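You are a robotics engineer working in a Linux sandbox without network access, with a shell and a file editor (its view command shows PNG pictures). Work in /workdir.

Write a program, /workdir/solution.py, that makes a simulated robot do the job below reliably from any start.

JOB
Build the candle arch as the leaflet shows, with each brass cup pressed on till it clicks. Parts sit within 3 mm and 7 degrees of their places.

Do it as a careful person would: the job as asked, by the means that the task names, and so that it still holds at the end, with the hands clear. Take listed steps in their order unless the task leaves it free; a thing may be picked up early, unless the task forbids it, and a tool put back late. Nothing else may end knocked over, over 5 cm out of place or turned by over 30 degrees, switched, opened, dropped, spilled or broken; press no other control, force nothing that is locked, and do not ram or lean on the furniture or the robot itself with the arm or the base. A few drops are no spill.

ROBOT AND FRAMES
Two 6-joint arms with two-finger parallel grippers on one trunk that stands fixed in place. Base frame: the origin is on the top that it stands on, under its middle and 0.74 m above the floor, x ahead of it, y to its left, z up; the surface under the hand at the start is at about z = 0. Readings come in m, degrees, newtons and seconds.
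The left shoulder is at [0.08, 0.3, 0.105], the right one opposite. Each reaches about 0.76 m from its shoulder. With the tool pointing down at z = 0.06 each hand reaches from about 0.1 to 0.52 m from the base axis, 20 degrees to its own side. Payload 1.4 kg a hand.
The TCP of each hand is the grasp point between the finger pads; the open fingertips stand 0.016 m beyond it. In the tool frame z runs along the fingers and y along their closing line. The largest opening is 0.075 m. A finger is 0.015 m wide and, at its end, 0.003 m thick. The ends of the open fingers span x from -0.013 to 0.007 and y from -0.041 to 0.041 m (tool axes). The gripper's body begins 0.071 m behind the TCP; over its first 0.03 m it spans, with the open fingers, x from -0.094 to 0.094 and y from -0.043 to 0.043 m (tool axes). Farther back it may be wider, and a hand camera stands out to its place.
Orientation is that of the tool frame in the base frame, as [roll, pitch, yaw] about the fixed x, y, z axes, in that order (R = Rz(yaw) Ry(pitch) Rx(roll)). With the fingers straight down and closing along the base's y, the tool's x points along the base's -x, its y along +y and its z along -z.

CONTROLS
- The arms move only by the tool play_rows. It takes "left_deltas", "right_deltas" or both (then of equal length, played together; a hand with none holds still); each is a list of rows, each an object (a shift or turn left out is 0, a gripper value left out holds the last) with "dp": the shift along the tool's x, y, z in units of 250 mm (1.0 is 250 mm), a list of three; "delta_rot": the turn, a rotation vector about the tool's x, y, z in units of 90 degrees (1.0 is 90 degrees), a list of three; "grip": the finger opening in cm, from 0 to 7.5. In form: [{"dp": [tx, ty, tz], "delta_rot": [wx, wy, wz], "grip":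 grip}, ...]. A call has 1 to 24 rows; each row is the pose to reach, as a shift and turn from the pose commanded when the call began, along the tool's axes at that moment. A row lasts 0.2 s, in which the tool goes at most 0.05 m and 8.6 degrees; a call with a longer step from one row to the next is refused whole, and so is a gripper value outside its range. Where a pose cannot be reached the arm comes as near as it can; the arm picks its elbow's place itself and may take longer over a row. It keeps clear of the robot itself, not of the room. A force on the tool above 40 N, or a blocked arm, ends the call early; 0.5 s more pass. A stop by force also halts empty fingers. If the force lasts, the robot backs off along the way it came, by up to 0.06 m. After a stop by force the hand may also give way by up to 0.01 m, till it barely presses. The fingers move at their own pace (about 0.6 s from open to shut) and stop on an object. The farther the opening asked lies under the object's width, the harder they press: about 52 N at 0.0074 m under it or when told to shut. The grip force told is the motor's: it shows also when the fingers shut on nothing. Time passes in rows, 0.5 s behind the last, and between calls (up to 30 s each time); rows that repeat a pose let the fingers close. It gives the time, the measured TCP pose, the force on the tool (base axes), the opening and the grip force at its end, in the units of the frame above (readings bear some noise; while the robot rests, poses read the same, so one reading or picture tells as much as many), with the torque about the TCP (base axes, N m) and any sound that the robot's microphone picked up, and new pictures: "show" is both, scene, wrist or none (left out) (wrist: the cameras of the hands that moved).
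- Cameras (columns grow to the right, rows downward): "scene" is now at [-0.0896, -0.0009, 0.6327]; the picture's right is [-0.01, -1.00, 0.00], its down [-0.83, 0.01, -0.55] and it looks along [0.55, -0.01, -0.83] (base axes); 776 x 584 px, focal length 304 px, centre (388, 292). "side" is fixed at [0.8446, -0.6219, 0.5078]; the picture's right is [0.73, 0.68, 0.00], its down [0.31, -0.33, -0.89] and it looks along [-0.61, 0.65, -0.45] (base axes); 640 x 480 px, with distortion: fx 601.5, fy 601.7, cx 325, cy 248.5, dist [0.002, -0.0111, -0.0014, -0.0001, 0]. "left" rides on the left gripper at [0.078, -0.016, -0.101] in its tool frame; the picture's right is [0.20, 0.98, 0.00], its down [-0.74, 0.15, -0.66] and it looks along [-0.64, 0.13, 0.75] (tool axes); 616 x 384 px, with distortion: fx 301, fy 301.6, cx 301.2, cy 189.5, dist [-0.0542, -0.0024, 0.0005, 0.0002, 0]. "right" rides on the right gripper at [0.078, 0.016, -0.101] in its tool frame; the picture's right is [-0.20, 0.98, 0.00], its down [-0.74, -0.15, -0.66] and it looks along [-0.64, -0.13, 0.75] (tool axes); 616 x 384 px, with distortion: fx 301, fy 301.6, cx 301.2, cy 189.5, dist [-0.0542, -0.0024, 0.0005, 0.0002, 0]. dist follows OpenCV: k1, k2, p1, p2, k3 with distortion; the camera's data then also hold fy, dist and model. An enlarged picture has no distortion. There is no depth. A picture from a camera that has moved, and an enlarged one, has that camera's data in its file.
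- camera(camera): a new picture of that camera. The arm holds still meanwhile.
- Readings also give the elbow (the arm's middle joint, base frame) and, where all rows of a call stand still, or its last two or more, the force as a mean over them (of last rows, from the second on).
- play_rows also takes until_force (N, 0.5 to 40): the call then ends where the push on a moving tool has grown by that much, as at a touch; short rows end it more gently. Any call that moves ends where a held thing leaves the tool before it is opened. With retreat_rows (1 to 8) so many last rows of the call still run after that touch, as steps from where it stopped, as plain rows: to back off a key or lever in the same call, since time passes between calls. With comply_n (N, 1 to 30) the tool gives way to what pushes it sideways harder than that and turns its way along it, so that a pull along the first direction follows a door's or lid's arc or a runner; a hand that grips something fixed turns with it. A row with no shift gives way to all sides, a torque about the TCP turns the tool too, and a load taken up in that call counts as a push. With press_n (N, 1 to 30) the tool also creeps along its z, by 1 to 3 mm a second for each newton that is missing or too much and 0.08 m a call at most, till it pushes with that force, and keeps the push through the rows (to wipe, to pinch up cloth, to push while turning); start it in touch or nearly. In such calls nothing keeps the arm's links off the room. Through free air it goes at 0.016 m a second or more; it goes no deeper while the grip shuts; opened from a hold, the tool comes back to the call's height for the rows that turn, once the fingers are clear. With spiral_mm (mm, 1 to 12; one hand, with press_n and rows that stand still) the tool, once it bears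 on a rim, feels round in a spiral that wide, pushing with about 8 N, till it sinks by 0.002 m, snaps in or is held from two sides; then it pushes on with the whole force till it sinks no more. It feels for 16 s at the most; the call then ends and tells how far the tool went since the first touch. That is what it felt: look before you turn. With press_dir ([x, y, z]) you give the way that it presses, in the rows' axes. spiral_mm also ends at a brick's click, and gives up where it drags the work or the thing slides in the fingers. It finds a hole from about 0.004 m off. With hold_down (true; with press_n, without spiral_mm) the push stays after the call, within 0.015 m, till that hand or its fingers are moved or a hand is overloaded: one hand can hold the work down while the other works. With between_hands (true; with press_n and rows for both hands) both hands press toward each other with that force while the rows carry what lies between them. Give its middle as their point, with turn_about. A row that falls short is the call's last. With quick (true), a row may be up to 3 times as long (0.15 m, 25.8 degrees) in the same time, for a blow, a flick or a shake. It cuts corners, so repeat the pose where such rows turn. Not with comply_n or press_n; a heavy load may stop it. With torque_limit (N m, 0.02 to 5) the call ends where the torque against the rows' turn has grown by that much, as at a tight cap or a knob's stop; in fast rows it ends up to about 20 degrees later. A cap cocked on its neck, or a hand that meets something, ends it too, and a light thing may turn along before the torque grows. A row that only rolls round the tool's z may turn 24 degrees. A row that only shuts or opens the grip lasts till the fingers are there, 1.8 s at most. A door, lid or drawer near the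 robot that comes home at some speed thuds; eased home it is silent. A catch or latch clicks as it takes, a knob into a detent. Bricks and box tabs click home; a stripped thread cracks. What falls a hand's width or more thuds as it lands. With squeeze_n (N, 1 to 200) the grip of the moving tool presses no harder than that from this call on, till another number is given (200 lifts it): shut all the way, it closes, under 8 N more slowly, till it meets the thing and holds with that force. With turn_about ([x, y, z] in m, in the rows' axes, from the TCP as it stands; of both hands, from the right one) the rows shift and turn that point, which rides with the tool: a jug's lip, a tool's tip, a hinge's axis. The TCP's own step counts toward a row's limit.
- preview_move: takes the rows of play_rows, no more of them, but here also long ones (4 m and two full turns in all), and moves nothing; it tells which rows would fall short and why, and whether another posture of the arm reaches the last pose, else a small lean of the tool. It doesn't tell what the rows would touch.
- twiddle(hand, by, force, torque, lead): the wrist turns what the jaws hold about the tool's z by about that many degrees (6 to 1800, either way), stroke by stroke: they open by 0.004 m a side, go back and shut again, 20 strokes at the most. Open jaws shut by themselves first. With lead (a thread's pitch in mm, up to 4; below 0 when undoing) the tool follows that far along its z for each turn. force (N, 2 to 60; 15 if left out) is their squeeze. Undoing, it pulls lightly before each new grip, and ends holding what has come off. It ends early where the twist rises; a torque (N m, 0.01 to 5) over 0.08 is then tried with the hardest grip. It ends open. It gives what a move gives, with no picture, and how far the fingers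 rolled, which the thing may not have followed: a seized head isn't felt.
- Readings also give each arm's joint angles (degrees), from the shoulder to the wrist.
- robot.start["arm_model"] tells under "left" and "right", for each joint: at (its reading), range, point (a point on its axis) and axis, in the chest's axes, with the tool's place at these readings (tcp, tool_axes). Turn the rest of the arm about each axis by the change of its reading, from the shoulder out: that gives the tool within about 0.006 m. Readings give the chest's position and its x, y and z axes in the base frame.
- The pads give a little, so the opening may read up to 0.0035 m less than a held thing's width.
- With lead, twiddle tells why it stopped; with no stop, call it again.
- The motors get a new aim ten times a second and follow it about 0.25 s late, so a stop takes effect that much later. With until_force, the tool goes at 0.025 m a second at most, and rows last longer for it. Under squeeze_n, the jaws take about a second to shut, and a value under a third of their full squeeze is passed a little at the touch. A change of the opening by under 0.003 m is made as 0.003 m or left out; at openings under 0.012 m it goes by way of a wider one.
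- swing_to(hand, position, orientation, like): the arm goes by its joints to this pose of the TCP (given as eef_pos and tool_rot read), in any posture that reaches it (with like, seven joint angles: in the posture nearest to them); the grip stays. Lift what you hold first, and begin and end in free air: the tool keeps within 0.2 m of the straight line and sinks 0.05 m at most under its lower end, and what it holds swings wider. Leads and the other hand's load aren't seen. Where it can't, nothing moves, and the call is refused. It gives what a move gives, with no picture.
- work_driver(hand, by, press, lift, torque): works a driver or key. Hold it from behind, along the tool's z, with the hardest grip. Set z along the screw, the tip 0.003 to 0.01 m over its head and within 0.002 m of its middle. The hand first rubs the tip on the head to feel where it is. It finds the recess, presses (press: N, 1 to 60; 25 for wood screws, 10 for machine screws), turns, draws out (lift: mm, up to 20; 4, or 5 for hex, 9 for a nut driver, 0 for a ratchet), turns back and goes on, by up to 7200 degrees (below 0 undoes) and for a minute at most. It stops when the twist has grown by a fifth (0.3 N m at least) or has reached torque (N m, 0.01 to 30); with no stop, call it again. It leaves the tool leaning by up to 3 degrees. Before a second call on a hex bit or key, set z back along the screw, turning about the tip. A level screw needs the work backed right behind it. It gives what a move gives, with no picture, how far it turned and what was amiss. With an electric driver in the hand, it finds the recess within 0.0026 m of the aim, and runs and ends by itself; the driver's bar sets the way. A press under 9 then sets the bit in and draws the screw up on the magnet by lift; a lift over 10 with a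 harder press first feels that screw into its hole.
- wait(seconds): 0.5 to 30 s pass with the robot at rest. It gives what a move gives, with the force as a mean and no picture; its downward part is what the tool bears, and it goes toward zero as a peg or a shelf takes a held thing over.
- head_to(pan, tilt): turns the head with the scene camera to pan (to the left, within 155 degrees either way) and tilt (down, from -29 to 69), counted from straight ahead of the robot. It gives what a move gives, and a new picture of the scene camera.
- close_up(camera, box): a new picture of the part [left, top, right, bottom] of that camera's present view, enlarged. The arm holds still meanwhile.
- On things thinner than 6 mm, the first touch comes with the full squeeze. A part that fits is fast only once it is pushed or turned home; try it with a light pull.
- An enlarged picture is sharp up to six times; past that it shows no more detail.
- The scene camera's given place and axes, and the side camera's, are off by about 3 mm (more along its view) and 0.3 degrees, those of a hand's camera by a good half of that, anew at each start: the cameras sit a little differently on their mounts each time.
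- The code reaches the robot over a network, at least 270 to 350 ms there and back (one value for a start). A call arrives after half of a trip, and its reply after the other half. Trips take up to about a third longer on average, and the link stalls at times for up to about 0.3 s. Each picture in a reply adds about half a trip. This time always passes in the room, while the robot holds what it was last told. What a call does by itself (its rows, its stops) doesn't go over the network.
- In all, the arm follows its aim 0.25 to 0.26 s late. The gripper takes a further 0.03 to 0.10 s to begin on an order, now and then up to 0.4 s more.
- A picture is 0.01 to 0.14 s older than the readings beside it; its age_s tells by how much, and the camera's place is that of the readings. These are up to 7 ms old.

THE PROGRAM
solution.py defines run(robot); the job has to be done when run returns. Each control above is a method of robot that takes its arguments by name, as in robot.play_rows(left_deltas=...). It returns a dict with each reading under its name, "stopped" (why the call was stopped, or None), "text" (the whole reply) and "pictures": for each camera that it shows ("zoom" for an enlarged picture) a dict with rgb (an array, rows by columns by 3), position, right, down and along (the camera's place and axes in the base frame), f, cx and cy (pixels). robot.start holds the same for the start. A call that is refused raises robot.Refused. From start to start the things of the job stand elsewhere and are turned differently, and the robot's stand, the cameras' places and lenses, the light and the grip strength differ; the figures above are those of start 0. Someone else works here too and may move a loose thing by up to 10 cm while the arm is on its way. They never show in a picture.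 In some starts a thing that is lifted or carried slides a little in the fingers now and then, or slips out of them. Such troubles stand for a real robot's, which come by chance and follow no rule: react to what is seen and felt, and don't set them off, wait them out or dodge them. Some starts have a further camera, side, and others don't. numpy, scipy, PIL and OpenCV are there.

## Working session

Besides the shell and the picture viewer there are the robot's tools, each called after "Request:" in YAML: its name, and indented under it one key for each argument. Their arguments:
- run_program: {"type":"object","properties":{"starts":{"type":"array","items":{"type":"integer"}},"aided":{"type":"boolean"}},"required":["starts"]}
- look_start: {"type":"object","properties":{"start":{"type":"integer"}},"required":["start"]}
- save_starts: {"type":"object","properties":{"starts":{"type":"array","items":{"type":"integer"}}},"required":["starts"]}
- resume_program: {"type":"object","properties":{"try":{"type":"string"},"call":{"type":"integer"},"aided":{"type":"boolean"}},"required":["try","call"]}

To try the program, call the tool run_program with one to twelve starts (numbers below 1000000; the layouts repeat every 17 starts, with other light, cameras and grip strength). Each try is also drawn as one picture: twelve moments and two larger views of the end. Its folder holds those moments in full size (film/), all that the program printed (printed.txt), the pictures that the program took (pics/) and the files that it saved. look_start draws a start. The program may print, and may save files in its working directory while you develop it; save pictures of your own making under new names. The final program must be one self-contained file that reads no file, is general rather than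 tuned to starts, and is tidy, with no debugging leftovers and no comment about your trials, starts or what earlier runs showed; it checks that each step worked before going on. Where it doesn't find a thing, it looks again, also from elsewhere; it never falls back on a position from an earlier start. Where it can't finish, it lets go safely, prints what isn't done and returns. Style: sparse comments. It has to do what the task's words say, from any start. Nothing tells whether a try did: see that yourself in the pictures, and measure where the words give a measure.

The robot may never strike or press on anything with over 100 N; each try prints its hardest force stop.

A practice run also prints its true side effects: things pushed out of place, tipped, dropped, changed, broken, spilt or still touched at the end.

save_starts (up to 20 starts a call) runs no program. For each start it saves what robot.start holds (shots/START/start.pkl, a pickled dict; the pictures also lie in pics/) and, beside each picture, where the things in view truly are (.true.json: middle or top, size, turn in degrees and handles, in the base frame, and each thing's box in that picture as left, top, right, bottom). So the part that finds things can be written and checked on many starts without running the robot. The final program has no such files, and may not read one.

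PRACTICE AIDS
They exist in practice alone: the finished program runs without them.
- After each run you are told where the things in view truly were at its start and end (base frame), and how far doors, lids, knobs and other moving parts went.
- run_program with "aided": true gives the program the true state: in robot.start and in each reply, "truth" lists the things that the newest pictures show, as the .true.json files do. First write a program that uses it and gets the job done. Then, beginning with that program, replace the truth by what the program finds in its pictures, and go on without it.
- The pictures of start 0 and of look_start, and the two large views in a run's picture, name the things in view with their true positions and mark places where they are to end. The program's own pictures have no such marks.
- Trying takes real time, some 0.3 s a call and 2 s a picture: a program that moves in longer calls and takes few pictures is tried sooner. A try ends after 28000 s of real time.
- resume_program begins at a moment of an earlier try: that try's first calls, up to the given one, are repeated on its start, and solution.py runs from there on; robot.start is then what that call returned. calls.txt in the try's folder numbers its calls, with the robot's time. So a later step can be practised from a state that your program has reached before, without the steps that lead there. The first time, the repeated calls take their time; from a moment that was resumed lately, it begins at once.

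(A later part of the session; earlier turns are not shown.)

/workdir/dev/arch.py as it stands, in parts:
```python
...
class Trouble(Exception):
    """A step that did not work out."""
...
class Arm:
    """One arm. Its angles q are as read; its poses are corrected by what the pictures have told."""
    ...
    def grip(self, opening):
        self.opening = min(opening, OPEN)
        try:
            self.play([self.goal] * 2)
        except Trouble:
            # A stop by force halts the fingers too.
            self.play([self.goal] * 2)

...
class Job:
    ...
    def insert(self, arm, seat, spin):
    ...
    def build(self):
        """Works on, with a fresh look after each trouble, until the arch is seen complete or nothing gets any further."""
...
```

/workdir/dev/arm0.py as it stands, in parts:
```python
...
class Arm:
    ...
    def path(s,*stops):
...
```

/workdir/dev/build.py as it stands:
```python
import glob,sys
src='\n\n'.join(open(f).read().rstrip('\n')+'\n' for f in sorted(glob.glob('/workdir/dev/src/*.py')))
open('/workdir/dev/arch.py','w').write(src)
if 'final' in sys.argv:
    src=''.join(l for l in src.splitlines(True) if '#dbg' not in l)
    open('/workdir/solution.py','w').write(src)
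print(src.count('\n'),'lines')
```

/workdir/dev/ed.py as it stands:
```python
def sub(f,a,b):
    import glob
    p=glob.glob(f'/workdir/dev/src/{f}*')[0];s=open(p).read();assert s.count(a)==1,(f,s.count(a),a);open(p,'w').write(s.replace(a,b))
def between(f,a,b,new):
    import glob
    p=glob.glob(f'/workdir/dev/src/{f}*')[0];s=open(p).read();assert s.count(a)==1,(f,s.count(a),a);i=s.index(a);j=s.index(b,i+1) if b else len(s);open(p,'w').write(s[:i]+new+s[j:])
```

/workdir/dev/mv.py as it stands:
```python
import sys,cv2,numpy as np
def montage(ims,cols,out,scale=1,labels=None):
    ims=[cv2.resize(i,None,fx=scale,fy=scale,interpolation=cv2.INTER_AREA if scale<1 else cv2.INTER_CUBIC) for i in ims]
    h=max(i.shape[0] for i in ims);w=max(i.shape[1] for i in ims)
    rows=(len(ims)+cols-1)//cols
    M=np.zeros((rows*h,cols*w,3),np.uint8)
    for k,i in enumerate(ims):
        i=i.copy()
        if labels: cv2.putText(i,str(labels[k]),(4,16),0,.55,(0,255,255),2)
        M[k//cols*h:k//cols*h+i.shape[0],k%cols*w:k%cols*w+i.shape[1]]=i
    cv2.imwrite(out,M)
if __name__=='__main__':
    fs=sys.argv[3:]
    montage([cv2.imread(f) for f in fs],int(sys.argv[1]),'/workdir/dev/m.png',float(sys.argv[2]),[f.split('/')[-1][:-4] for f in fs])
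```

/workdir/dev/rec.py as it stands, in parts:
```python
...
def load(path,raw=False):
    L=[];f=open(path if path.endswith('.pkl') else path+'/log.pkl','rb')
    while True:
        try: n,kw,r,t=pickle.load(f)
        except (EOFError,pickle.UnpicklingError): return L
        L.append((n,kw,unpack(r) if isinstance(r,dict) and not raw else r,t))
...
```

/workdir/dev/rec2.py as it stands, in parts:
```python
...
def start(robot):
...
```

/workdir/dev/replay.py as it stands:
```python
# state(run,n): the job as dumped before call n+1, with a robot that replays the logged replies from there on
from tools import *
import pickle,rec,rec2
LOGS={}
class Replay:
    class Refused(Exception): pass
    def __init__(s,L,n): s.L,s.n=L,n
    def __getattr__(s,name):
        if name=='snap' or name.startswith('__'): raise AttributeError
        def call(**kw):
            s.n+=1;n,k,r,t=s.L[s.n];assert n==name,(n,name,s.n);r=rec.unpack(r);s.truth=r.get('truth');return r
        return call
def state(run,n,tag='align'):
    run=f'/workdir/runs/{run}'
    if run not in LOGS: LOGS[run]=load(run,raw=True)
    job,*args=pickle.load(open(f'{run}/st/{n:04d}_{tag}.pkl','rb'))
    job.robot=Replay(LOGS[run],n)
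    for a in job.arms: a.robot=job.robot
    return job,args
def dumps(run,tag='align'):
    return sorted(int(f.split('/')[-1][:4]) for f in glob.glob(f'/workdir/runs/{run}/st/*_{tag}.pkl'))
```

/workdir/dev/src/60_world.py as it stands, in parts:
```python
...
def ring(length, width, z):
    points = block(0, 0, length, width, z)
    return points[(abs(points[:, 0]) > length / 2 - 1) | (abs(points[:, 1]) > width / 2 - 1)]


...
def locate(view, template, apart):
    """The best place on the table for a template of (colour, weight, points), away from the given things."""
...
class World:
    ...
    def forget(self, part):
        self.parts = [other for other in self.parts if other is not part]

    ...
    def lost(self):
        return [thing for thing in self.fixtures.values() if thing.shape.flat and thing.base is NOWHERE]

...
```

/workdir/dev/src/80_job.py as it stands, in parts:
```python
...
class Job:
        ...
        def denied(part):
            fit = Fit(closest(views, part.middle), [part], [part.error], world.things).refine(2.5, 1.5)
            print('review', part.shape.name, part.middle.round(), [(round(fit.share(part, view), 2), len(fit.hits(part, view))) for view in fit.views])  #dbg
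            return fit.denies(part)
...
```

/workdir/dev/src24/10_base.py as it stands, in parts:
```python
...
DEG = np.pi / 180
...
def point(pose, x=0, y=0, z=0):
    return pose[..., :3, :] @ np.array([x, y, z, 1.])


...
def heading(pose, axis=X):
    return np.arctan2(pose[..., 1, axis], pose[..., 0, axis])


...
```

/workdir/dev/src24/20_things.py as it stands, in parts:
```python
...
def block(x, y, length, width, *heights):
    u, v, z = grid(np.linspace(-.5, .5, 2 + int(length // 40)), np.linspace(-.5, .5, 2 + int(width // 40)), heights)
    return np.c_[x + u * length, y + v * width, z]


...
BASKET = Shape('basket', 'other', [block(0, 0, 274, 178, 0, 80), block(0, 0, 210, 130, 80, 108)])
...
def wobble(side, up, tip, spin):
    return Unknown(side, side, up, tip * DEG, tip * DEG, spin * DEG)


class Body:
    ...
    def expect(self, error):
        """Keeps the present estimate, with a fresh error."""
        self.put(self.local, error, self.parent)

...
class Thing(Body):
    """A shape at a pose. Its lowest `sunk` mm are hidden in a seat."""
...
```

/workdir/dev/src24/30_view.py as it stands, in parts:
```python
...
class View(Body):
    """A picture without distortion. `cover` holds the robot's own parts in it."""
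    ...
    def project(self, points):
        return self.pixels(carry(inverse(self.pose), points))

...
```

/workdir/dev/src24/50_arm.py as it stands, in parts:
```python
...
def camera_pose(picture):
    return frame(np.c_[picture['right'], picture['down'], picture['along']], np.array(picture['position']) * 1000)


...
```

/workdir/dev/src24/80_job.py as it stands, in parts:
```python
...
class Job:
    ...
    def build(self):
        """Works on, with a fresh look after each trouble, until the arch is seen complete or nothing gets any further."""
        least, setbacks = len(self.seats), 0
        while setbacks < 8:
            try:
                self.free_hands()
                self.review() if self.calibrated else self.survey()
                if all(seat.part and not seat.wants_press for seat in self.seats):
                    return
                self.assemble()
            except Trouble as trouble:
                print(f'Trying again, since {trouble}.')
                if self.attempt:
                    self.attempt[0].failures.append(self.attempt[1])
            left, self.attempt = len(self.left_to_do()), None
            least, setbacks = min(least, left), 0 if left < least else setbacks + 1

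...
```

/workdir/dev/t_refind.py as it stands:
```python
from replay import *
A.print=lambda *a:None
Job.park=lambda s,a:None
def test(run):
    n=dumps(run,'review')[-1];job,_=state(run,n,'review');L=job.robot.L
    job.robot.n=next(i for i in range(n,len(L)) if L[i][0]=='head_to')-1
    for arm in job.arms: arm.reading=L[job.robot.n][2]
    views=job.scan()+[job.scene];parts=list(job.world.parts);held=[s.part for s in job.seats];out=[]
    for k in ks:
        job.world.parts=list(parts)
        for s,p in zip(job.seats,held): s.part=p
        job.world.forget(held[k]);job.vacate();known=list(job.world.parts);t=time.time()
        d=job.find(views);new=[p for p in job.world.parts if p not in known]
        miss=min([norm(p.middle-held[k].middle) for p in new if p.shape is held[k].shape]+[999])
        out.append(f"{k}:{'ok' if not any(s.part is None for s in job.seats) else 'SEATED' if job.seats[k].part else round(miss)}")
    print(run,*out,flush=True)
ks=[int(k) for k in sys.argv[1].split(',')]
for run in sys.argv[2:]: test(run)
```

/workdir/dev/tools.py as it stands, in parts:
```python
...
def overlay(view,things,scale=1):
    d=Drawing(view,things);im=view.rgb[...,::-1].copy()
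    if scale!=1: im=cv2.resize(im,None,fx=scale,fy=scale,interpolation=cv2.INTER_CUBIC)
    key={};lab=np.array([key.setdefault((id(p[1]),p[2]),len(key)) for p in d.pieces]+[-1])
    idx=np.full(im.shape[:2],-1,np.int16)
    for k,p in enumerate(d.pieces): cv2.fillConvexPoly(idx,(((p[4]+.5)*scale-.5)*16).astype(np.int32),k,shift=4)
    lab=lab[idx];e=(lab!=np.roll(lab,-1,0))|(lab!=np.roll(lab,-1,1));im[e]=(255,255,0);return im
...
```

View /workdir/dev/m2.png

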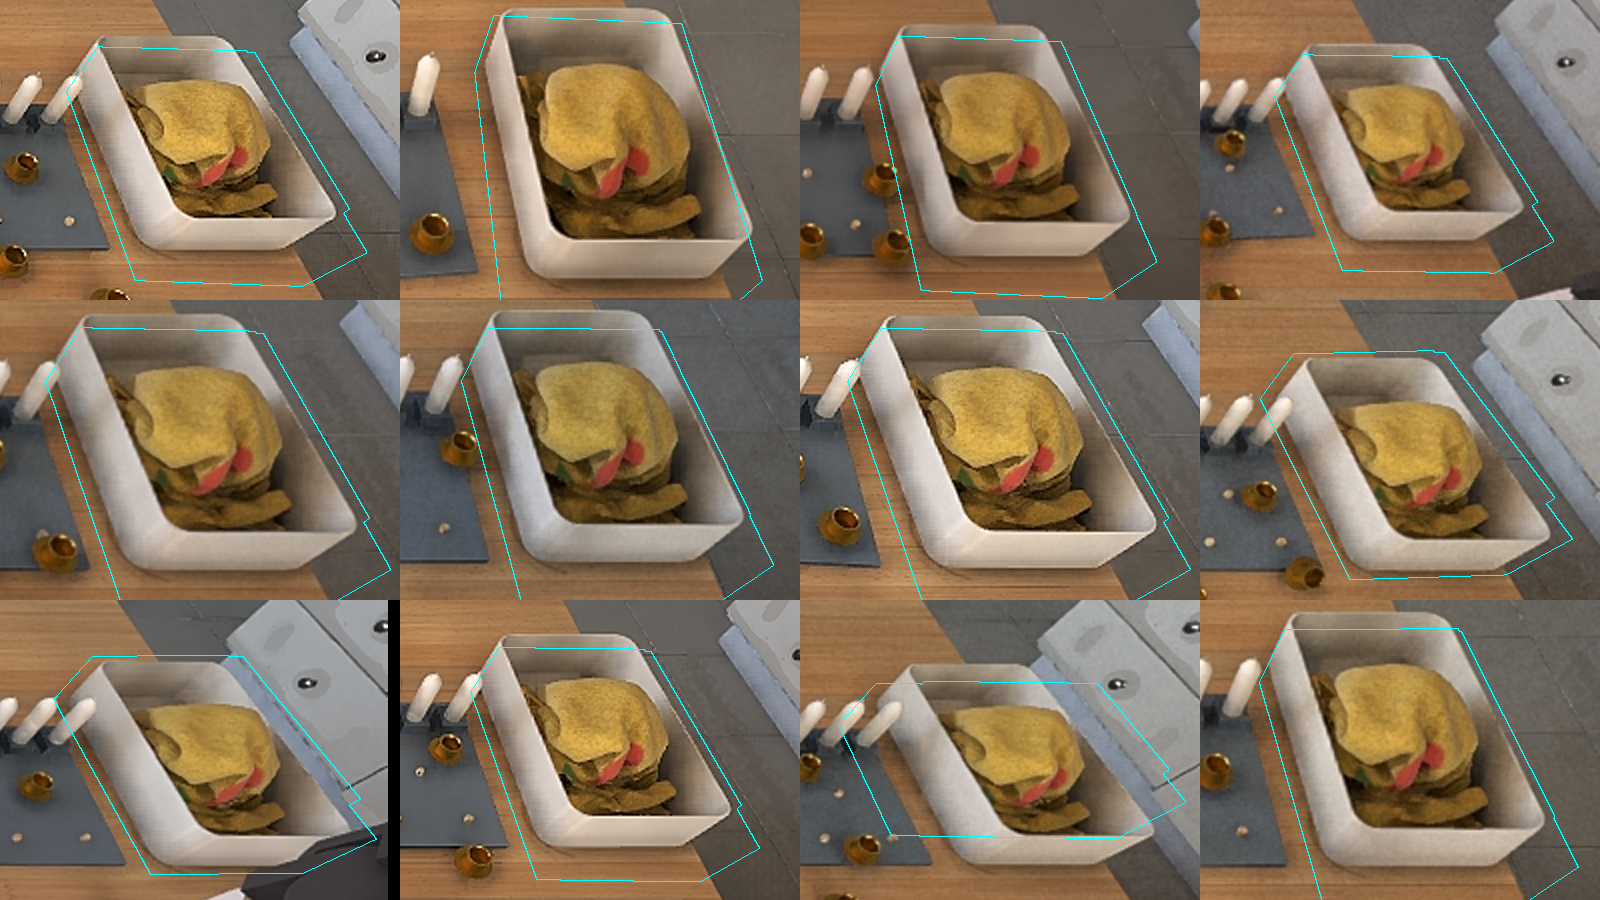

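```bash
cd /workdir/dev; export OMP_NUM_THREADS=1 OPENBLAS_NUM_THREADS=1; cat > t_basket.py <<'EOF'
from tools import *
W=np.vstack([ring(258,160,z) for z in (10,38,66)])
T=[('white',1.5,W),('wood',-1,W),('yellow',1,block(0,0,130,70,75)),('wood',.7,ring(290,192,72)),('wood',.7,ring(290,192,0))]
out=[]
for r in sorted(glob.glob('/workdir/runs/03[3478]_*')):
    p=sorted(glob.glob(r+'/pics/00[1-9]_scene.png'))[0];d=json.load(open(p[:-3]+'json'));d['rgb']=cv2.imread(p)[...,::-1].copy()
    v=View(d,camera_pose(d),None);pose,sc=locate(v,T,[]);t=Thing(BASKET,pose);print(r[-3:],point(pose).round(),round(heading(pose)/DEG),round(sc,2),end=' | ')
    u=v.project([t.middle])[0].astype(int);im=overlay(v,[t],2);im=cv2.copyMakeBorder(im,200,200,200,200,0);out.append(cv2.resize(im[u[1]*2+50:u[1]*2+350,u[0]*2:u[0]*2+400],(280,210)))
cv2.imwrite('m2.png',np.vstack([np.hstack(out[k:k+6]) for k in range(0,24,6)]))
EOF
python3 t_basket.py
```

```text
206 [ 372. -725.    0.] -4 2.11 | 207 [ 357. -519.    0.] -2 2.19 | 211 [ 364. -423.    0.] -1 2.33 | 216 [ 365. -424.    0.] -2 2.27 | 217 [ 362. -569.    0.] -2 2.21 | 218 [ 371. -517.    0.] -2 2.22 | 208 [ 361. -521.    0.] -3 2.18 | 209 [ 366. -517.    0.] -1 2.19 | 212 [ 358. -523.    0.] -1 2.23 | 215 [ 368. -320.    0.] -1 2.32 | 219 [ 381. -730.    0.] -1 2.2 | 230 [ 315. -474.    0.] -1 2.24 | 248 [ 370. -572.    0.] -1 2.19 | 249 [ 361. -316.    0.] -4 2.26 | 250 [ 367. -417.    0.] -2 2.3 | 251 [ 372. -568.    0.] -1 2.23 | 252 [ 372. -524.    0.] -2 2.21 | 254 [ 369. -420.    0.] -2 2.3 | 255 [ 366. -519.    0.] -2 2.19 | 256 [ 371. -625.    0.] -2 2.19 | 257 [ 367. -724.    0.] -1 2.16 | 258 [ 371. -523.    0.] -1 2.24 | 261 [ 376. -722.    0.] -2 2.23 | 262 [ 366. -420.    0.] -1 2.34 | 
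```

View /workdir/dev/m2.png

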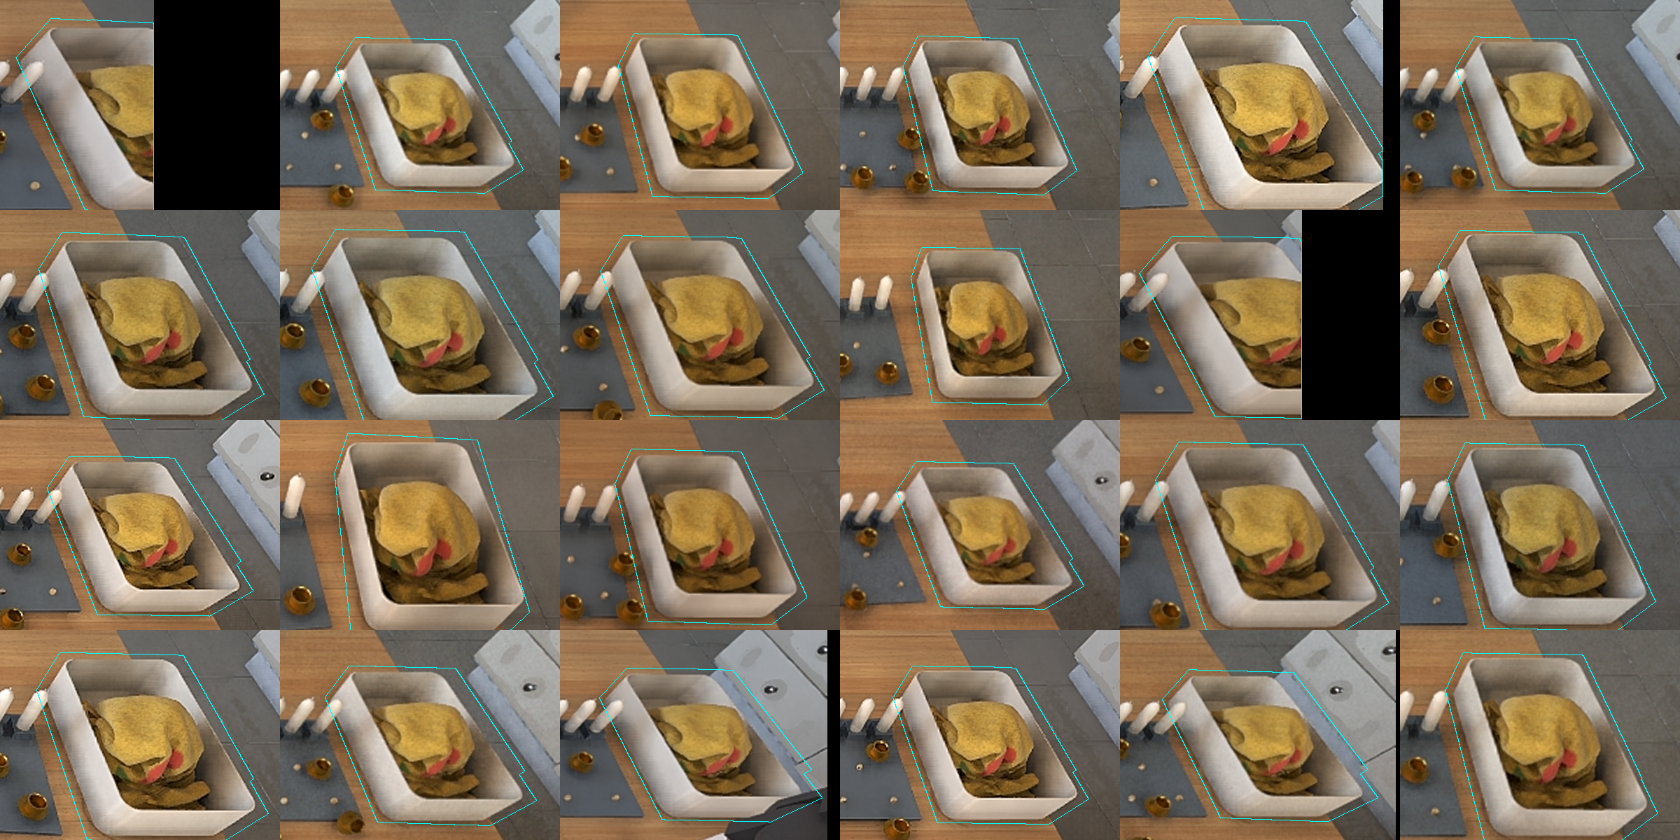

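```bash
cd /workdir/dev; export OMP_NUM_THREADS=1 OPENBLAS_NUM_THREADS=1; python3 - <<'EOF'
from ed import sub,between
between('60',"""         BASKET: [('white', 1, ring(258""","""REVERSED =""","""         BASKET: [('white', .65, ring(258, 160, 10, 38, 66)), ('wood', -.43, ring(258, 160, 10, 38, 66)),
                  ('yellow', .43, block(0, 0, 130, 70, 75)), ('wood', .6, ring(290, 192, 0, 72))]}
""")
sub('60','''def ring(length, width, z):
    points = block(0, 0, length, width, z)''','''def ring(length, width, *heights):
    points = block(0, 0, length, width, *heights)''')
EOF
python3 build.py; cat t_find.py; time timeout 500 python3 t_refind.py 0,1,2,3,6,7,8,12,13,14,15,16,17 035_start207 035_start209 035_start219 035_start226 036_start227 036_start231
```

```text
1758 lines
# first survey pass on the logged pictures of any run, compared with the truth
from tools import *
import builtins,rec,pickle
class Done(Exception): pass
class Fake:
    def camera(s,camera): return {'pictures':{camera:s.p}}
def head(run,count=75):
    L=[];f=open(f'/workdir/runs/{run}/log.pkl','rb')
    try:
        while len(L)<count: L.append(pickle.load(f))
    except Exception: pass
    return L
def check(run,verbose=False):
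    L=head(run);R=Fake();R.start=rec.unpack(L[0][2]);job=Job(R);S=[];H={'left':[],'right':[]};used=[]
    A.print=(lambda *a:builtins.print(*a) if str(a[0]).strip().startswith(('BEST','filled','fit')) else 0) if verbose else (lambda *a:None)
    for n,k,r,t in L[1:]:
        if not isinstance(r,dict): continue
        if len(H['right'])>=7 and len(H['left'])>=7: break
        r=rec.unpack(r);used.append((n,k,r,t))
        if 'left_eef_pos' in r:
            for a in job.arms: a.reading=r
        for c,p in r['pictures'].items():
            if (c=='scene' or k.get('camera')=='scene') and t in('','scene','tile') and not H['left']: S.append(job.head_view(p))
            elif n=='camera' and c in H and ('view' in t or not t) and len(H[c])<7: R.p=p;H[c].append(job.arms[c=='right'].look())
    def scan():
        job.scene=S[0];job.world.find_fixtures(S[0],S[1:]);return S[1:]
    def hand_views(arm,*a):
        v,H[arm.hand]=H[arm.hand],[];return v
    def search(views,sure):
        t=time.process_time();job.views=views+[job.scene];job.doubt=job.find(job.views);job.t=time.process_time()-t;raise Done
    job.scan,job.hand_views,job.search=scan,hand_views,search
    try: job.survey()
    except Done: pass
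    T=[t for t in truths(used) if NAMES.get(t['name']) in KIT];out=[]
    tall=[p for p in job.world.parts if p.shape is TALL][0];C=[np.array(t['centre'])*1000 for t in T if 'tall' in t['name']];off=tall.middle-C[0] if C else 0
    for t in T:
        if t['name'] in('arch candle','wooden star','wooden heart'): continue
        c=np.array(t['centre'])*1000+off;P=[p for p in job.world.parts if p.shape is NAMES[t['name']]]
        p=min(P,key=lambda p:norm(p.middle-c)) if P else None
        if not p or norm(p.middle-c)>4 or abs(lean(p.pose)/DEG-t['tilt'])>6: out.append((t['name'],c.round().tolist(),t['tilt'],p and (p.middle.round().tolist(),round(lean(p.pose)/DEG))))
    print(run,'L',int(run.split('start')[1])%17,'cpu',round(job.t),'missing',[s.name for s in job.world.missing()],'doubt',len(job.doubt),'tilts',[round(lean(p.pose)/DEG) for p in job.loose() if lean(p.pose)>.15],len(T),'BAD' if out else 'ok',out,flush=True)
    return job
if __name__=='__main__':
    for run in sys.argv[1:]:
        if run!='v': check(run,'v' in sys.argv)
035_start207 0:7 1:ok 2:3 3:999 6:999 7:999 8:SEATED 12:7 13:7 14:6 15:ok 16:6 17:6
035_start209 0:ok 1:ok 2:ok 3:10 6:23 7:999 8:7 12:8 13:ok 14:ok 15:7 16:ok 17:ok
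035_start219 0:ok 1:ok 2:ok 3:999 6:26 7:999 8:SEATED 12:8 13:ok 14:7 15:6 16:6 17:6
035_start226 0:ok 1:ok 2:ok 3:999 6:999 7:999 8:7 12:8 13:6 14:ok 15:7 16:ok 17:6
036_start227 0:ok 1:ok 2:ok 3:22 6:22 7:999 8:ok 12:8 13:ok 14:6 15:ok 16:6 17:ok
036_start231 0:ok 1:ok 2:ok 3:29 6:999 7:999 8:ok 12:ok 13:ok 14:ok 15:6 16:ok 17:ok
real	7m20.296s
user	6m46.613s
sys	0m2.815s
```

```bash
cd /workdir/dev; export OMP_NUM_THREADS=1 OPENBLAS_NUM_THREADS=1; python3 - <<'EOF'
from ed import sub
sub('80','''        for part in list(world.parts):
            if not part.parent:
                part.expect(wobble(1.5, 0, 0, 2))
            if part.parent in world.lost():
                world.forget(part)
            elif denied(part):''','''        for part in world.parts[::-1]:
            if not part.parent:
                part.expect(wobble(1.5, 0, 0, 2))
            if part.parent in world.lost():
                world.forget(part)
            elif all(other.parent is not part for other in world.parts) and denied(part):''')
EOF
python3 build.py; grep -h "Trying again" ../runs/0[23]*/dbg.txt ../runs/03[3478]*/printed.txt | sed 's/^c[0-9]* //;s/Trying again, since/Trying again:/' | cut -c1-70 | sort | uniq -c | sort -rn | head -30; grep -n "left the fingers" -B6 ../runs/0[23]*/dbg.txt | cut -c1-200 | tail -40; time timeout 500 python3 t_find.py $(ls ../runs | grep "^03[56]") 032_start187 032_start188 032_start193 032_start196 032_start197 032_start203
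```

```text
1758 lines
     25 Trying again: a short column cannot be found.
     14 Trying again: the left hand does not get to its place.
     14 Trying again: the cup is not where it was.
     13 Trying again: there is no way to bring a heart to its place.
      7 Trying again: the short column left the fingers.
      5 Trying again: JOLT.
      4 Trying again: there is no way to bring a short column to its place.
      4 Trying again: the right arm was stopped: stopped in row 3 (right hand)
      4 Trying again: the heart does not sit right.
      4 Trying again: the cup did not stay where it was put.
      4 Trying again: a tall column cannot be found.
      3 Trying again: the tall column left the fingers.
      3 Trying again: the star is not where it was.
      3 Trying again: the short column is not where it was.
      3 Trying again: the right arm was stopped: stopped in row 4 (right hand)
      3 Trying again: the medium column did not stay where it was put.
      3 Trying again: the fingers missed the cup.
      3 Trying again: the cup does not go in.
      2 Trying again: the medium column left the fingers.
      2 Trying again: the medium column is not where it was.
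      2 Trying again: the foot is not where it was.
      2 Trying again: regrip missed.
      1 Trying again: the tall column is not where it was.
      1 Trying again: the star sits badly in the fingers.
      1 Trying again: the star left the fingers.
      1 Trying again: the star does not go in.
      1 Trying again: the right arm was stopped: stopped in row 9 (right hand)
      1 Trying again: the right arm was stopped: stopped in row 2 (right hand)
      1 Trying again: the medium column does not go in.
      1 Trying again: the heart left the fingers.
--
../runs/021_start150/dbg.txt-2246-c760 plan short column right 50 cost 0.6 relay
../runs/021_start150/dbg.txt-2247-c765   near 0.59 [-0.8 -0.7 -0.7 -0.2  0.3  0. ] far 0.67 [-0.4 -0.8 -2.7 -0.7  0.2  0. ]
../runs/021_start150/dbg.txt-2248-c765     [fit c765] 
../runs/021_start150/dbg.txt-2249-c765 seize short column [241.8  39.9  40.4] moved [-0.3 -0.7 -2.4] share [0.53, 0.86] q [59. 17. -2. 61.  3. -0.] open 12.0
../runs/021_start150/dbg.txt-2250-c770   gap 21.5 miss [-1.1  0.1 -1.1] force [-0.3 -0.4 -0.4]
../runs/021_start150/dbg.txt-2251-c772   !! None stopped in row 5 (right hand): the held thing left the tool; the commanded pose is now the measured one
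../runs/021_start150/dbg.txt:2252:c772 Trying again, since the short column left the fingers.
--
../runs/021_start150/dbg.txt-2372-c829 plan short column left 50 cost 0.6 relay
../runs/021_start150/dbg.txt-2373-c832   near 0.6 [ 0.3  0.1 -0.  -0.2 -0.   0. ] far 0.6 [ 0.5 -0.1  0.1 -0.6 -0.3  0. ]
../runs/021_start150/dbg.txt-2374-c832     [fit c832] 
../runs/021_start150/dbg.txt-2375-c832 seize short column [203.6 -58.5  63.1] moved [ 0.3  0.2 -0. ] share [0.68, 0.2] q [-67.  15.  -2.  61.  -5.   4.] open 12.0
../runs/021_start150/dbg.txt-2376-c837   gap 21.1 miss [ 0.  -0.3 -1.3] force [-0.2  1.   0.9]
../runs/021_start150/dbg.txt-2377-c839   !! None stopped in row 1 (left hand): the held thing left the tool; the commanded pose is now the measured one
../runs/021_start150/dbg.txt:2378:c839 Trying again, since the short column left the fingers.
--
../runs/021_start150/dbg.txt-2578-c902 plan short column left 46 cost 0.8 relay
../runs/021_start150/dbg.txt-2579-c905   near 0.79 [-0.   0.8 -0.7 -0.1  0.7  0. ] far 0.81 [-0.   1.2 -1.4  0.9  1.   0. ]
../runs/021_start150/dbg.txt-2580-c905     [fit c905] true-est [-0.2 -0.3  0.2] tilt 0 est 2
../runs/021_start150/dbg.txt-2581-c905 seize short column [283.5  52.8  38.8] moved [ 0.1  0.9 -0.3] share [0.79, 0.79] q [-50.  19.  -2.  70.  -3.  19.] open 12.0
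../runs/021_start150/dbg.txt-2582-c909   gap 21.5 miss [-0.1 -0.   0. ] force [1.1 1.3 0.4]
../runs/021_start150/dbg.txt-2583-c911   !! None stopped in row 1 (left hand): the held thing left the tool; the commanded pose is now the measured one
../runs/021_start150/dbg.txt:2584:c911 Trying again, since the short column left the fingers.
--
../runs/021_start150/dbg.txt-2773-c942 plan short column right 242 cost 2.1 relay
../runs/021_start150/dbg.txt-2774-c947   near 0.7 [ 0.4  0.1 -0.1 -0.1 -0.1  0. ] far 0.7 [ 0.4  0.  -0.1 -0.2 -0.2  0. ]
../runs/021_start150/dbg.txt-2775-c947     [fit c947] 
../runs/021_start150/dbg.txt-2776-c947 seize short column [188.4 -94.6  63.3] moved [ 0.2  0.2 -0.1] share [0.68, 0.64] q [ 55. -13.  26.  64.   1.   3.] open 12.0
../runs/021_start150/dbg.txt-2777-c951   gap 21.3 miss [ 0.4 -0.3 -0.7] force [0.4 0.1 0.3]
../runs/021_start150/dbg.txt-2778-c952   !! None stopped in row 2 (right hand): the held thing left the tool; the commanded pose is now the measured one
../runs/021_start150/dbg.txt:2779:c952 Trying again, since the short column left the fingers.
--
../runs/032_start188/dbg.txt-238-c224 plan tall column left 50 cost 3.3 direct
../runs/032_start188/dbg.txt-239-c227   near 0.88 [-0.3  0.4  0.2  0.7  0.5  0. ] far 0.88 [-0.3  0.4  0.2  0.8  0.5  0. ]
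../runs/032_start188/dbg.txt-240-c227     [fit c227] true-est [ 1.2 -1.4 -0.1] tilt 0 est 1
../runs/032_start188/dbg.txt-241-c227 seize tall column [328.8 286.8  60.1] moved [-0.2  0.5  0.1] share [0.88, 0.84] q [ -3.  -8.  17.  66.   3. -16.] open 12.0
../runs/032_start188/dbg.txt-242-c231   gap 20.5 miss [-0.1 -0.2 -0.5] force [-1.2  0.  -0.1]
../runs/032_start188/dbg.txt-243-c233   !! thud stopped in row 6 (left hand): the held thing left the tool; the commanded pose is now the measured one
../runs/032_start188/dbg.txt:244:c233 Trying again, since the tall column left the fingers.
035_start207 L 3 cpu 26 missing [] doubt 1 tilts [28] 15 ok []
035_start209 L 5 cpu 27 missing [] doubt 0 tilts [] 15 ok []
035_start218 L 14 cpu 24 missing [] doubt 1 tilts [90] 15 ok []
035_start219 L 15 cpu 27 missing [] doubt 0 tilts [] 15 ok []
035_start226 L 5 cpu 24 missing [] doubt 0 tilts [] 15 ok []
035_start236 L 15 cpu 25 missing [] doubt 0 tilts [] 15 ok []
036_start221 L 0 cpu 29 missing [] doubt 1 tilts [55] 15 ok []
036_start222 L 1 cpu 25 missing [] doubt 1 tilts [44] 15 ok []
036_start227 L 6 cpu 21 missing [] doubt 1 tilts [91] 15 ok []
036_start231 L 10 cpu 26 missing [] doubt 2 tilts [33, 90] 15 ok []
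036_start237 L 16 cpu 26 missing [] doubt 2 tilts [137, 90] 15 BAD [('brass candle cup', [224.0, -73.0, 17.0], 29, ([225.0, -72.0, 18.0], 137))]
036_start247 L 9 cpu 24 missing [] doubt 2 tilts [43, 136] 15 BAD [('brass candle cup', [171.0, -218.0, 16.0], 25, ([171.0, -218.0, 19.0], 136))]
032_start187 L 0 cpu 24 missing [] doubt 1 tilts [55] 15 ok []
032_start188 L 1 cpu 26 missing [] doubt 1 tilts [48] 15 ok []
real	8m20.030s
user	7m58.741s
sys	0m5.579s
```

```bash
cd /workdir/dev; cat > stress.py <<'EOF'
# practice only: false alarms after insertions and deliberate releases in mid-carry, to exercise the recovery code
import sys,traceback,random
sys.path.insert(0,'/workdir/dev')
import arch as A,rec2
def run(robot,p_drop=.14,p_alarm=.2):
    dev=rec2.start(robot);rnd=random.Random(int(abs(robot.start['left_eef_pos'][0])*1e5+abs(robot.start['right_eef_pos'][2])*1e7))
    play,leave=A.Arm.play,A.Job.leave
    def play2(arm,goals,*a,**k):
        if arm.load and len(goals)>6 and sys._getframe(1).f_code.co_name=='travel' and rnd.random()<p_drop:
            play(arm,goals[:max(1,int(len(goals)*rnd.uniform(.1,1.05)))]);name=arm.load.shape.name;A.print('Trying: TEST DROP',name,arm.load and A.point(arm.tool).round())
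            load,arm.load=arm.load,None;arm.grip(arm.width+8);arm.grip(0);arm.load=load
            raise A.Trouble(f'the {name} left the fingers')
        return play(arm,goals,*a,**k)
    def leave2(job,arm,pose,*sunk):
        part=leave(job,arm,pose,*sunk)
        if sunk and rnd.random()<p_alarm:
            job.world.forget(part);raise A.Trouble('TEST ALARM '+part.shape.name)
        return part
    A.Arm.play,A.Job.leave=play2,leave2
    try: A.run(dev)
    except Exception:
        t=traceback.format_exc();open('crash.txt','w').write(t);print('CRASH',dev.n,*[l for l in t.splitlines() if '^^' not in l][-3:],sep='\n')
EOF
cat > ../solution.py <<'EOF'
import sys
sys.path.insert(0,'/workdir/dev')
from stress import run
EOF
df -h /workdir | tail -1
```

```text
/dev/vda        252G   14G   68G  18% /
```

Request:
run_program:
  starts: [278,277,275,279,283,286]
  aided: true

```text
start 278: the program ran to its end; ended at 138 s after 46 calls; force stops 0; side effects: none; picture: runs/040_start278/film.png
truly, at the start (base frame, m): candle arch foot middle [0.343, -0.173, 0.014], turned -100.0 degrees; short column middle [0.471, 0.296, 0.011], turned -19.0 degrees; medium column middle [0.401, 0.152, 0.047], turned 132.0 degrees; tall column middle [0.343, 0.146, 0.06], turned -93.0 degrees; medium column middle [0.245, 0.227, 0.047], turned 161.0 degrees; short column middle [0.399, 0.227, 0.035], turned 81.0 degrees; wooden heart middle [0.279, 0.229, 0.034], turned -93.0 degrees; wooden star middle [0.275, 0.15, 0.039], turned -93.0 degrees; wooden heart middle [0.27, 0.07, 0.034], turned -93.0 degrees; arch candle middle [0.41, -0.389, 0.052], turned -90.0 degrees; arch candle middle [0.41, -0.437, 0.052], turned -90.0 degrees; arch candle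 middle [0.41, -0.485, 0.052], turned -90.0 degrees; arch candle middle [0.41, -0.533, 0.052], turned -90.0 degrees; arch candle middle [0.41, -0.581, 0.052], turned -90.0 degrees; brass candle cup middle [0.233, -0.355, 0.014], turned -86.0 degrees; brass candle cup middle [0.246, -0.515, 0.022], turned -100.0 degrees
truly, at the end (base frame, m): candle arch foot middle [0.343, -0.173, 0.014], turned -100.0 degrees; short column middle [0.471, 0.296, 0.011], turned -19.0 degrees; medium column middle [0.401, 0.152, 0.047], turned 132.0 degrees; tall column middle [0.343, 0.146, 0.06], turned -93.0 degrees; medium column middle [0.245, 0.227, 0.047], turned 161.0 degrees; short column middle [0.399, 0.227, 0.035], turned 81.0 degrees; wooden heart middle [0.279, 0.229, 0.034], turned -93.0 degrees; wooden star middle [0.275, 0.15, 0.039], turned -93.0 degrees; wooden heart middle [0.27, 0.07, 0.034], turned -93.0 degrees; arch candle middle [0.41, -0.389, 0.052], turned -90.0 degrees; arch candle middle [0.41, -0.437, 0.052], turned -90.0 degrees; arch candle middle [0.41, -0.485, 0.052], turned -90.0 degrees; arch candle middle [0.41, -0.533, 0.052], turned -90.0 degrees; arch candle middle [0.41, -0.581, 0.052], turned -90.0 degrees; brass candle cup middle [0.233, -0.355, 0.014], turned -86.0 degrees; brass candle cup middle [0.246, -0.515, 0.022], turned -100.0 degrees
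CRASH
46
  File "/workdir/dev/tools.py", line 28, in <lambda>
    copyreg.pickle(Shape,lambda s:(get_shape,([k for k,v in SHAPES.items() if v is s][0],)))
IndexError: list index out of range

start 277: the program ran to its end; ended at 120 s after 40 calls; force stops 0; side effects: none; picture: runs/040_start277/film.png
truly, at the start (base frame, m): candle arch foot middle [0.341, 0.042, 0.014], turned -94.0 degrees; short column middle [0.395, 0.23, 0.035], turned 19.0 degrees; medium column middle [0.437, 0.433, 0.047], turned 41.0 degrees; tall column middle [0.34, 0.345, 0.06], turned -90.0 degrees; medium column middle [0.411, 0.345, 0.047], turned -170.0 degrees; short column middle [0.228, 0.47, 0.027], turned 173.0 degrees; wooden heart middle [0.272, 0.425, 0.034], turned -90.0 degrees; wooden star middle [0.272, 0.345, 0.039], turned -90.0 degrees; wooden heart middle [0.272, 0.265, 0.034], turned -90.0 degrees; arch candle middle [0.41, -0.189, 0.052], turned -90.0 degrees; arch candle middle [0.41, -0.237, 0.052], turned -90.0 degrees; arch candle middle [0.41, -0.285, 0.052], turned -90.0 degrees; arch candle middle [0.41, -0.333, 0.052], turned -90.0 degrees; arch candle middle [0.41, -0.381, 0.052], turned -90.0 degrees; brass candle cup middle [0.324, -0.168, 0.022], turned -148.0 degrees; brass candle cup middle [0.181, -0.306, 0.014], turned 130.0 degrees
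truly, at the end (base frame, m): candle arch foot middle [0.341, 0.042, 0.014], turned -94.0 degrees; short column middle [0.395, 0.23, 0.035], turned 19.0 degrees; medium column middle [0.437, 0.433, 0.047], turned 41.0 degrees; tall column middle [0.34, 0.345, 0.06], turned -90.0 degrees; medium column middle [0.411, 0.345, 0.047], turned -170.0 degrees; short column middle [0.228, 0.47, 0.027], turned 173.0 degrees; wooden heart middle [0.272, 0.425, 0.034], turned -90.0 degrees; wooden star middle [0.272, 0.345, 0.039], turned -90.0 degrees; wooden heart middle [0.272, 0.265, 0.034], turned -90.0 degrees; arch candle middle [0.41, -0.189, 0.052], turned -90.0 degrees; arch candle middle [0.41, -0.237, 0.052], turned -90.0 degrees; arch candle middle [0.41, -0.285, 0.052], turned -90.0 degrees; arch candle middle [0.41, -0.333, 0.052], turned -90.0 degrees; arch candle middle [0.41, -0.381, 0.052], turned -90.0 degrees; brass candle cup middle [0.324, -0.168, 0.022], turned -148.0 degrees; brass candle cup middle [0.181, -0.306, 0.014], turned 130.0 degrees
CRASH
40
  File "/workdir/dev/tools.py", line 28, in <lambda>
    copyreg.pickle(Shape,lambda s:(get_shape,([k for k,v in SHAPES.items() if v is s][0],)))
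IndexError: list index out of range

start 275: the program ran to its end; ended at 124 s after 44 calls; force stops 0; side effects: none; picture: runs/040_start275/film.png
truly, at the start (base frame, m): candle arch foot middle [0.293, 0.02, 0.014], turned 178.0 degrees; short column middle [0.387, 0.346, 0.035], turned -168.0 degrees; medium column middle [0.423, 0.445, 0.047], turned -69.0 degrees; tall column middle [0.34, 0.345, 0.06], turned -90.0 degrees; medium column middle [0.246, 0.215, 0.039], turned -106.0 degrees; short column middle [0.313, 0.447, 0.035], turned 31.0 degrees; wooden heart middle [0.272, 0.425, 0.034], turned -90.0 degrees; wooden star middle [0.272, 0.345, 0.039], turned -90.0 degrees; wooden heart middle [0.272, 0.265, 0.034], turned -90.0 degrees; arch candle middle [0.41, -0.189, 0.052], turned -90.0 degrees; arch candle middle [0.41, -0.237, 0.052], turned -90.0 degrees; arch candle middle [0.41, -0.285, 0.052], turned -90.0 degrees; arch candle middle [0.41, -0.333, 0.052], turned -90.0 degrees; arch candle middle [0.41, -0.381, 0.052], turned -90.0 degrees; brass candle cup middle [0.236, -0.191, 0.022], turned -54.0 degrees; brass candle cup middle [0.214, -0.357, 0.014], turned 114.0 degrees
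truly, at the end (base frame, m): candle arch foot middle [0.293, 0.02, 0.014], turned 178.0 degrees; short column middle [0.387, 0.346, 0.035], turned -168.0 degrees; medium column middle [0.423, 0.445, 0.047], turned -69.0 degrees; tall column middle [0.34, 0.345, 0.06], turned -90.0 degrees; medium column middle [0.246, 0.215, 0.039], turned -106.0 degrees; short column middle [0.313, 0.447, 0.035], turned 31.0 degrees; wooden heart middle [0.272, 0.425, 0.034], turned -90.0 degrees; wooden star middle [0.272, 0.345, 0.039], turned -90.0 degrees; wooden heart middle [0.272, 0.265, 0.034], turned -90.0 degrees; arch candle middle [0.41, -0.189, 0.052], turned -90.0 degrees; arch candle middle [0.41, -0.237, 0.052], turned -90.0 degrees; arch candle middle [0.41, -0.285, 0.052], turned -90.0 degrees; arch candle middle [0.41, -0.333, 0.052], turned -90.0 degrees; arch candle middle [0.41, -0.381, 0.052], turned -90.0 degrees; brass candle cup middle [0.236, -0.191, 0.022], turned -54.0 degrees; brass candle cup middle [0.214, -0.357, 0.014], turned 114.0 degrees
CRASH
44
  File "/workdir/dev/tools.py", line 28, in <lambda>
    copyreg.pickle(Shape,lambda s:(get_shape,([k for k,v in SHAPES.items() if v is s][0],)))
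IndexError: list index out of range

start 279: the program ran to its end; ended at 135 s after 44 calls; force stops 0; side effects: none; picture: runs/040_start279/film.png
truly, at the start (base frame, m): candle arch foot middle [0.322, 0.143, 0.014], turned -90.0 degrees; short column middle [0.413, 0.509, 0.035], turned 19.0 degrees; medium column middle [0.343, 0.329, 0.047], turned 9.0 degrees; tall column middle [0.34, 0.445, 0.06], turned -90.0 degrees; medium column middle [0.287, 0.604, 0.011], turned -172.0 degrees; short column middle [0.408, 0.449, 0.035], turned -95.0 degrees; wooden heart middle [0.272, 0.525, 0.034], turned -90.0 degrees; wooden star middle [0.272, 0.445, 0.039], turned -90.0 degrees; wooden heart middle [0.272, 0.365, 0.034], turned -90.0 degrees; arch candle middle [0.41, -0.089, 0.052], turned -90.0 degrees; arch candle middle [0.41, -0.137, 0.052], turned -90.0 degrees; arch candle middle [0.41, -0.185, 0.052], turned -90.0 degrees; arch candle middle [0.41, -0.233, 0.052], turned -90.0 degrees; arch candle middle [0.41, -0.281, 0.052], turned -90.0 degrees; brass candle cup middle [0.291, -0.082, 0.022], turned -166.0 degrees; brass candle cup middle [0.268, -0.185, 0.022], turned -90.0 degrees
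truly, at the end (base frame, m): candle arch foot middle [0.322, 0.143, 0.014], turned -90.0 degrees; short column middle [0.413, 0.509, 0.035], turned 19.0 degrees; medium column middle [0.343, 0.329, 0.047], turned 9.0 degrees; tall column middle [0.34, 0.445, 0.06], turned -90.0 degrees; medium column middle [0.287, 0.604, 0.011], turned -172.0 degrees; short column middle [0.408, 0.449, 0.035], turned -95.0 degrees; wooden heart middle [0.272, 0.525, 0.034], turned -90.0 degrees; wooden star middle [0.272, 0.445, 0.039], turned -90.0 degrees; wooden heart middle [0.272, 0.365, 0.034], turned -90.0 degrees; arch candle middle [0.41, -0.089, 0.052], turned -90.0 degrees; arch candle middle [0.41, -0.137, 0.052], turned -90.0 degrees; arch candle middle [0.41, -0.185, 0.052], turned -90.0 degrees; arch candle middle [0.41, -0.233, 0.052], turned -90.0 degrees; arch candle middle [0.41, -0.281, 0.052], turned -90.0 degrees; brass candle cup middle [0.291, -0.082, 0.022], turned -166.0 degrees; brass candle cup middle [0.268, -0.185, 0.022], turned -90.0 degrees
CRASH
44
  File "/workdir/dev/tools.py", line 28, in <lambda>
    copyreg.pickle(Shape,lambda s:(get_shape,([k for k,v in SHAPES.items() if v is s][0],)))
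IndexError: list index out of range

start 283: the program ran to its end; ended at 124 s after 44 calls; force stops 0; side effects: none; picture: runs/040_start283/film.png
truly, at the start (base frame, m): candle arch foot middle [0.298, 0.219, 0.014], turned 134.0 degrees; short column middle [0.369, 0.605, 0.035], turned 71.0 degrees; medium column middle [0.384, 0.469, 0.047], turned -3.0 degrees; tall column middle [0.341, 0.541, 0.06], turned -96.0 degrees; medium column middle [0.391, 0.427, 0.047], turned 41.0 degrees; short column middle [0.401, 0.65, 0.035], turned 83.0 degrees; wooden heart middle [0.282, 0.628, 0.034], turned -96.0 degrees; wooden star middle [0.274, 0.548, 0.039], turned -96.0 degrees; wooden heart middle [0.265, 0.469, 0.034], turned -96.0 degrees; arch candle middle [0.4, 0.031, 0.052], turned -86.0 degrees; arch candle middle [0.403, -0.017, 0.052], turned -86.0 degrees; arch candle middle [0.407, -0.065, 0.052], turned -86.0 degrees; arch candle middle [0.411, -0.113, 0.052], turned -86.0 degrees; arch candle middle [0.415, -0.16, 0.052], turned -86.0 degrees; brass candle cup middle [0.259, 0.006, 0.022], turned -86.0 degrees; brass candle cup middle [0.091, -0.076, 0.014], turned 120.0 degrees
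truly, at the end (base frame, m): candle arch foot middle [0.298, 0.219, 0.014], turned 134.0 degrees; short column middle [0.369, 0.605, 0.035], turned 71.0 degrees; medium column middle [0.384, 0.469, 0.047], turned -3.0 degrees; tall column middle [0.341, 0.541, 0.06], turned -96.0 degrees; medium column middle [0.391, 0.427, 0.047], turned 41.0 degrees; short column middle [0.401, 0.65, 0.035], turned 83.0 degrees; wooden heart middle [0.282, 0.628, 0.034], turned -96.0 degrees; wooden star middle [0.274, 0.548, 0.039], turned -96.0 degrees; wooden heart middle [0.265, 0.469, 0.034], turned -96.0 degrees; arch candle middle [0.4, 0.031, 0.052], turned -86.0 degrees; arch candle middle [0.403, -0.017, 0.052], turned -86.0 degrees; arch candle middle [0.407, -0.065, 0.052], turned -86.0 degrees; arch candle middle [0.411, -0.113, 0.052], turned -86.0 degrees; arch candle middle [0.415, -0.16, 0.052], turned -86.0 degrees; brass candle cup middle [0.259, 0.006, 0.022], turned -86.0 degrees; brass candle cup middle [0.091, -0.076, 0.014], turned 120.0 degrees
CRASH
44
  File "/workdir/dev/tools.py", line 28, in <lambda>
    copyreg.pickle(Shape,lambda s:(get_shape,([k for k,v in SHAPES.items() if v is s][0],)))
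IndexError: list index out of range

start 286: the program ran to its end; ended at 137 s after 44 calls; force stops 0; side effects: none; picture: runs/040_start286/film.png
truly, at the start (base frame, m): candle arch foot middle [0.3, 0.129, 0.014], turned -9.0 degrees; short column middle [0.368, 0.299, 0.035], turned 155.0 degrees; medium column middle [0.484, 0.438, 0.011], turned 89.0 degrees; tall column middle [0.34, 0.345, 0.06], turned -90.0 degrees; medium column middle [0.309, 0.422, 0.047], turned 11.0 degrees; short column middle [0.374, 0.232, 0.035], turned -72.0 degrees; wooden heart middle [0.272, 0.425, 0.034], turned -90.0 degrees; wooden star middle [0.272, 0.345, 0.039], turned -90.0 degrees; wooden heart middle [0.272, 0.265, 0.034], turned -90.0 degrees; arch candle middle [0.41, -0.189, 0.052], turned -90.0 degrees; arch candle middle [0.41, -0.237, 0.052], turned -90.0 degrees; arch candle middle [0.41, -0.285, 0.052], turned -90.0 degrees; arch candle middle [0.41, -0.333, 0.052], turned -90.0 degrees; arch candle middle [0.41, -0.381, 0.052], turned -90.0 degrees; brass candle cup middle [0.242, -0.181, 0.022], turned 86.0 degrees; brass candle cup middle [0.236, -0.28, 0.022], turned -66.0 degrees
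truly, at the end (base frame, m): candle arch foot middle [0.3, 0.129, 0.014], turned -9.0 degrees; short column middle [0.368, 0.299, 0.035], turned 155.0 degrees; medium column middle [0.484, 0.438, 0.011], turned 89.0 degrees; tall column middle [0.34, 0.345, 0.06], turned -90.0 degrees; medium column middle [0.309, 0.422, 0.047], turned 11.0 degrees; short column middle [0.374, 0.232, 0.035], turned -72.0 degrees; wooden heart middle [0.272, 0.425, 0.034], turned -90.0 degrees; wooden star middle [0.272, 0.345, 0.039], turned -90.0 degrees; wooden heart middle [0.272, 0.265, 0.034], turned -90.0 degrees; arch candle middle [0.41, -0.189, 0.052], turned -90.0 degrees; arch candle middle [0.41, -0.237, 0.052], turned -90.0 degrees; arch candle middle [0.41, -0.285, 0.052], turned -90.0 degrees; arch candle middle [0.41, -0.333, 0.052], turned -90.0 degrees; arch candle middle [0.41, -0.381, 0.052], turned -90.0 degrees; brass candle cup middle [0.242, -0.181, 0.022], turned 86.0 degrees; brass candle cup middle [0.236, -0.28, 0.022], turned -66.0 degrees
CRASH
44
  File "/workdir/dev/tools.py", line 28, in <lambda>
    copyreg.pickle(Shape,lambda s:(get_shape,([k for k,v in SHAPES.items() if v is s][0],)))
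IndexError: list index out of range
```

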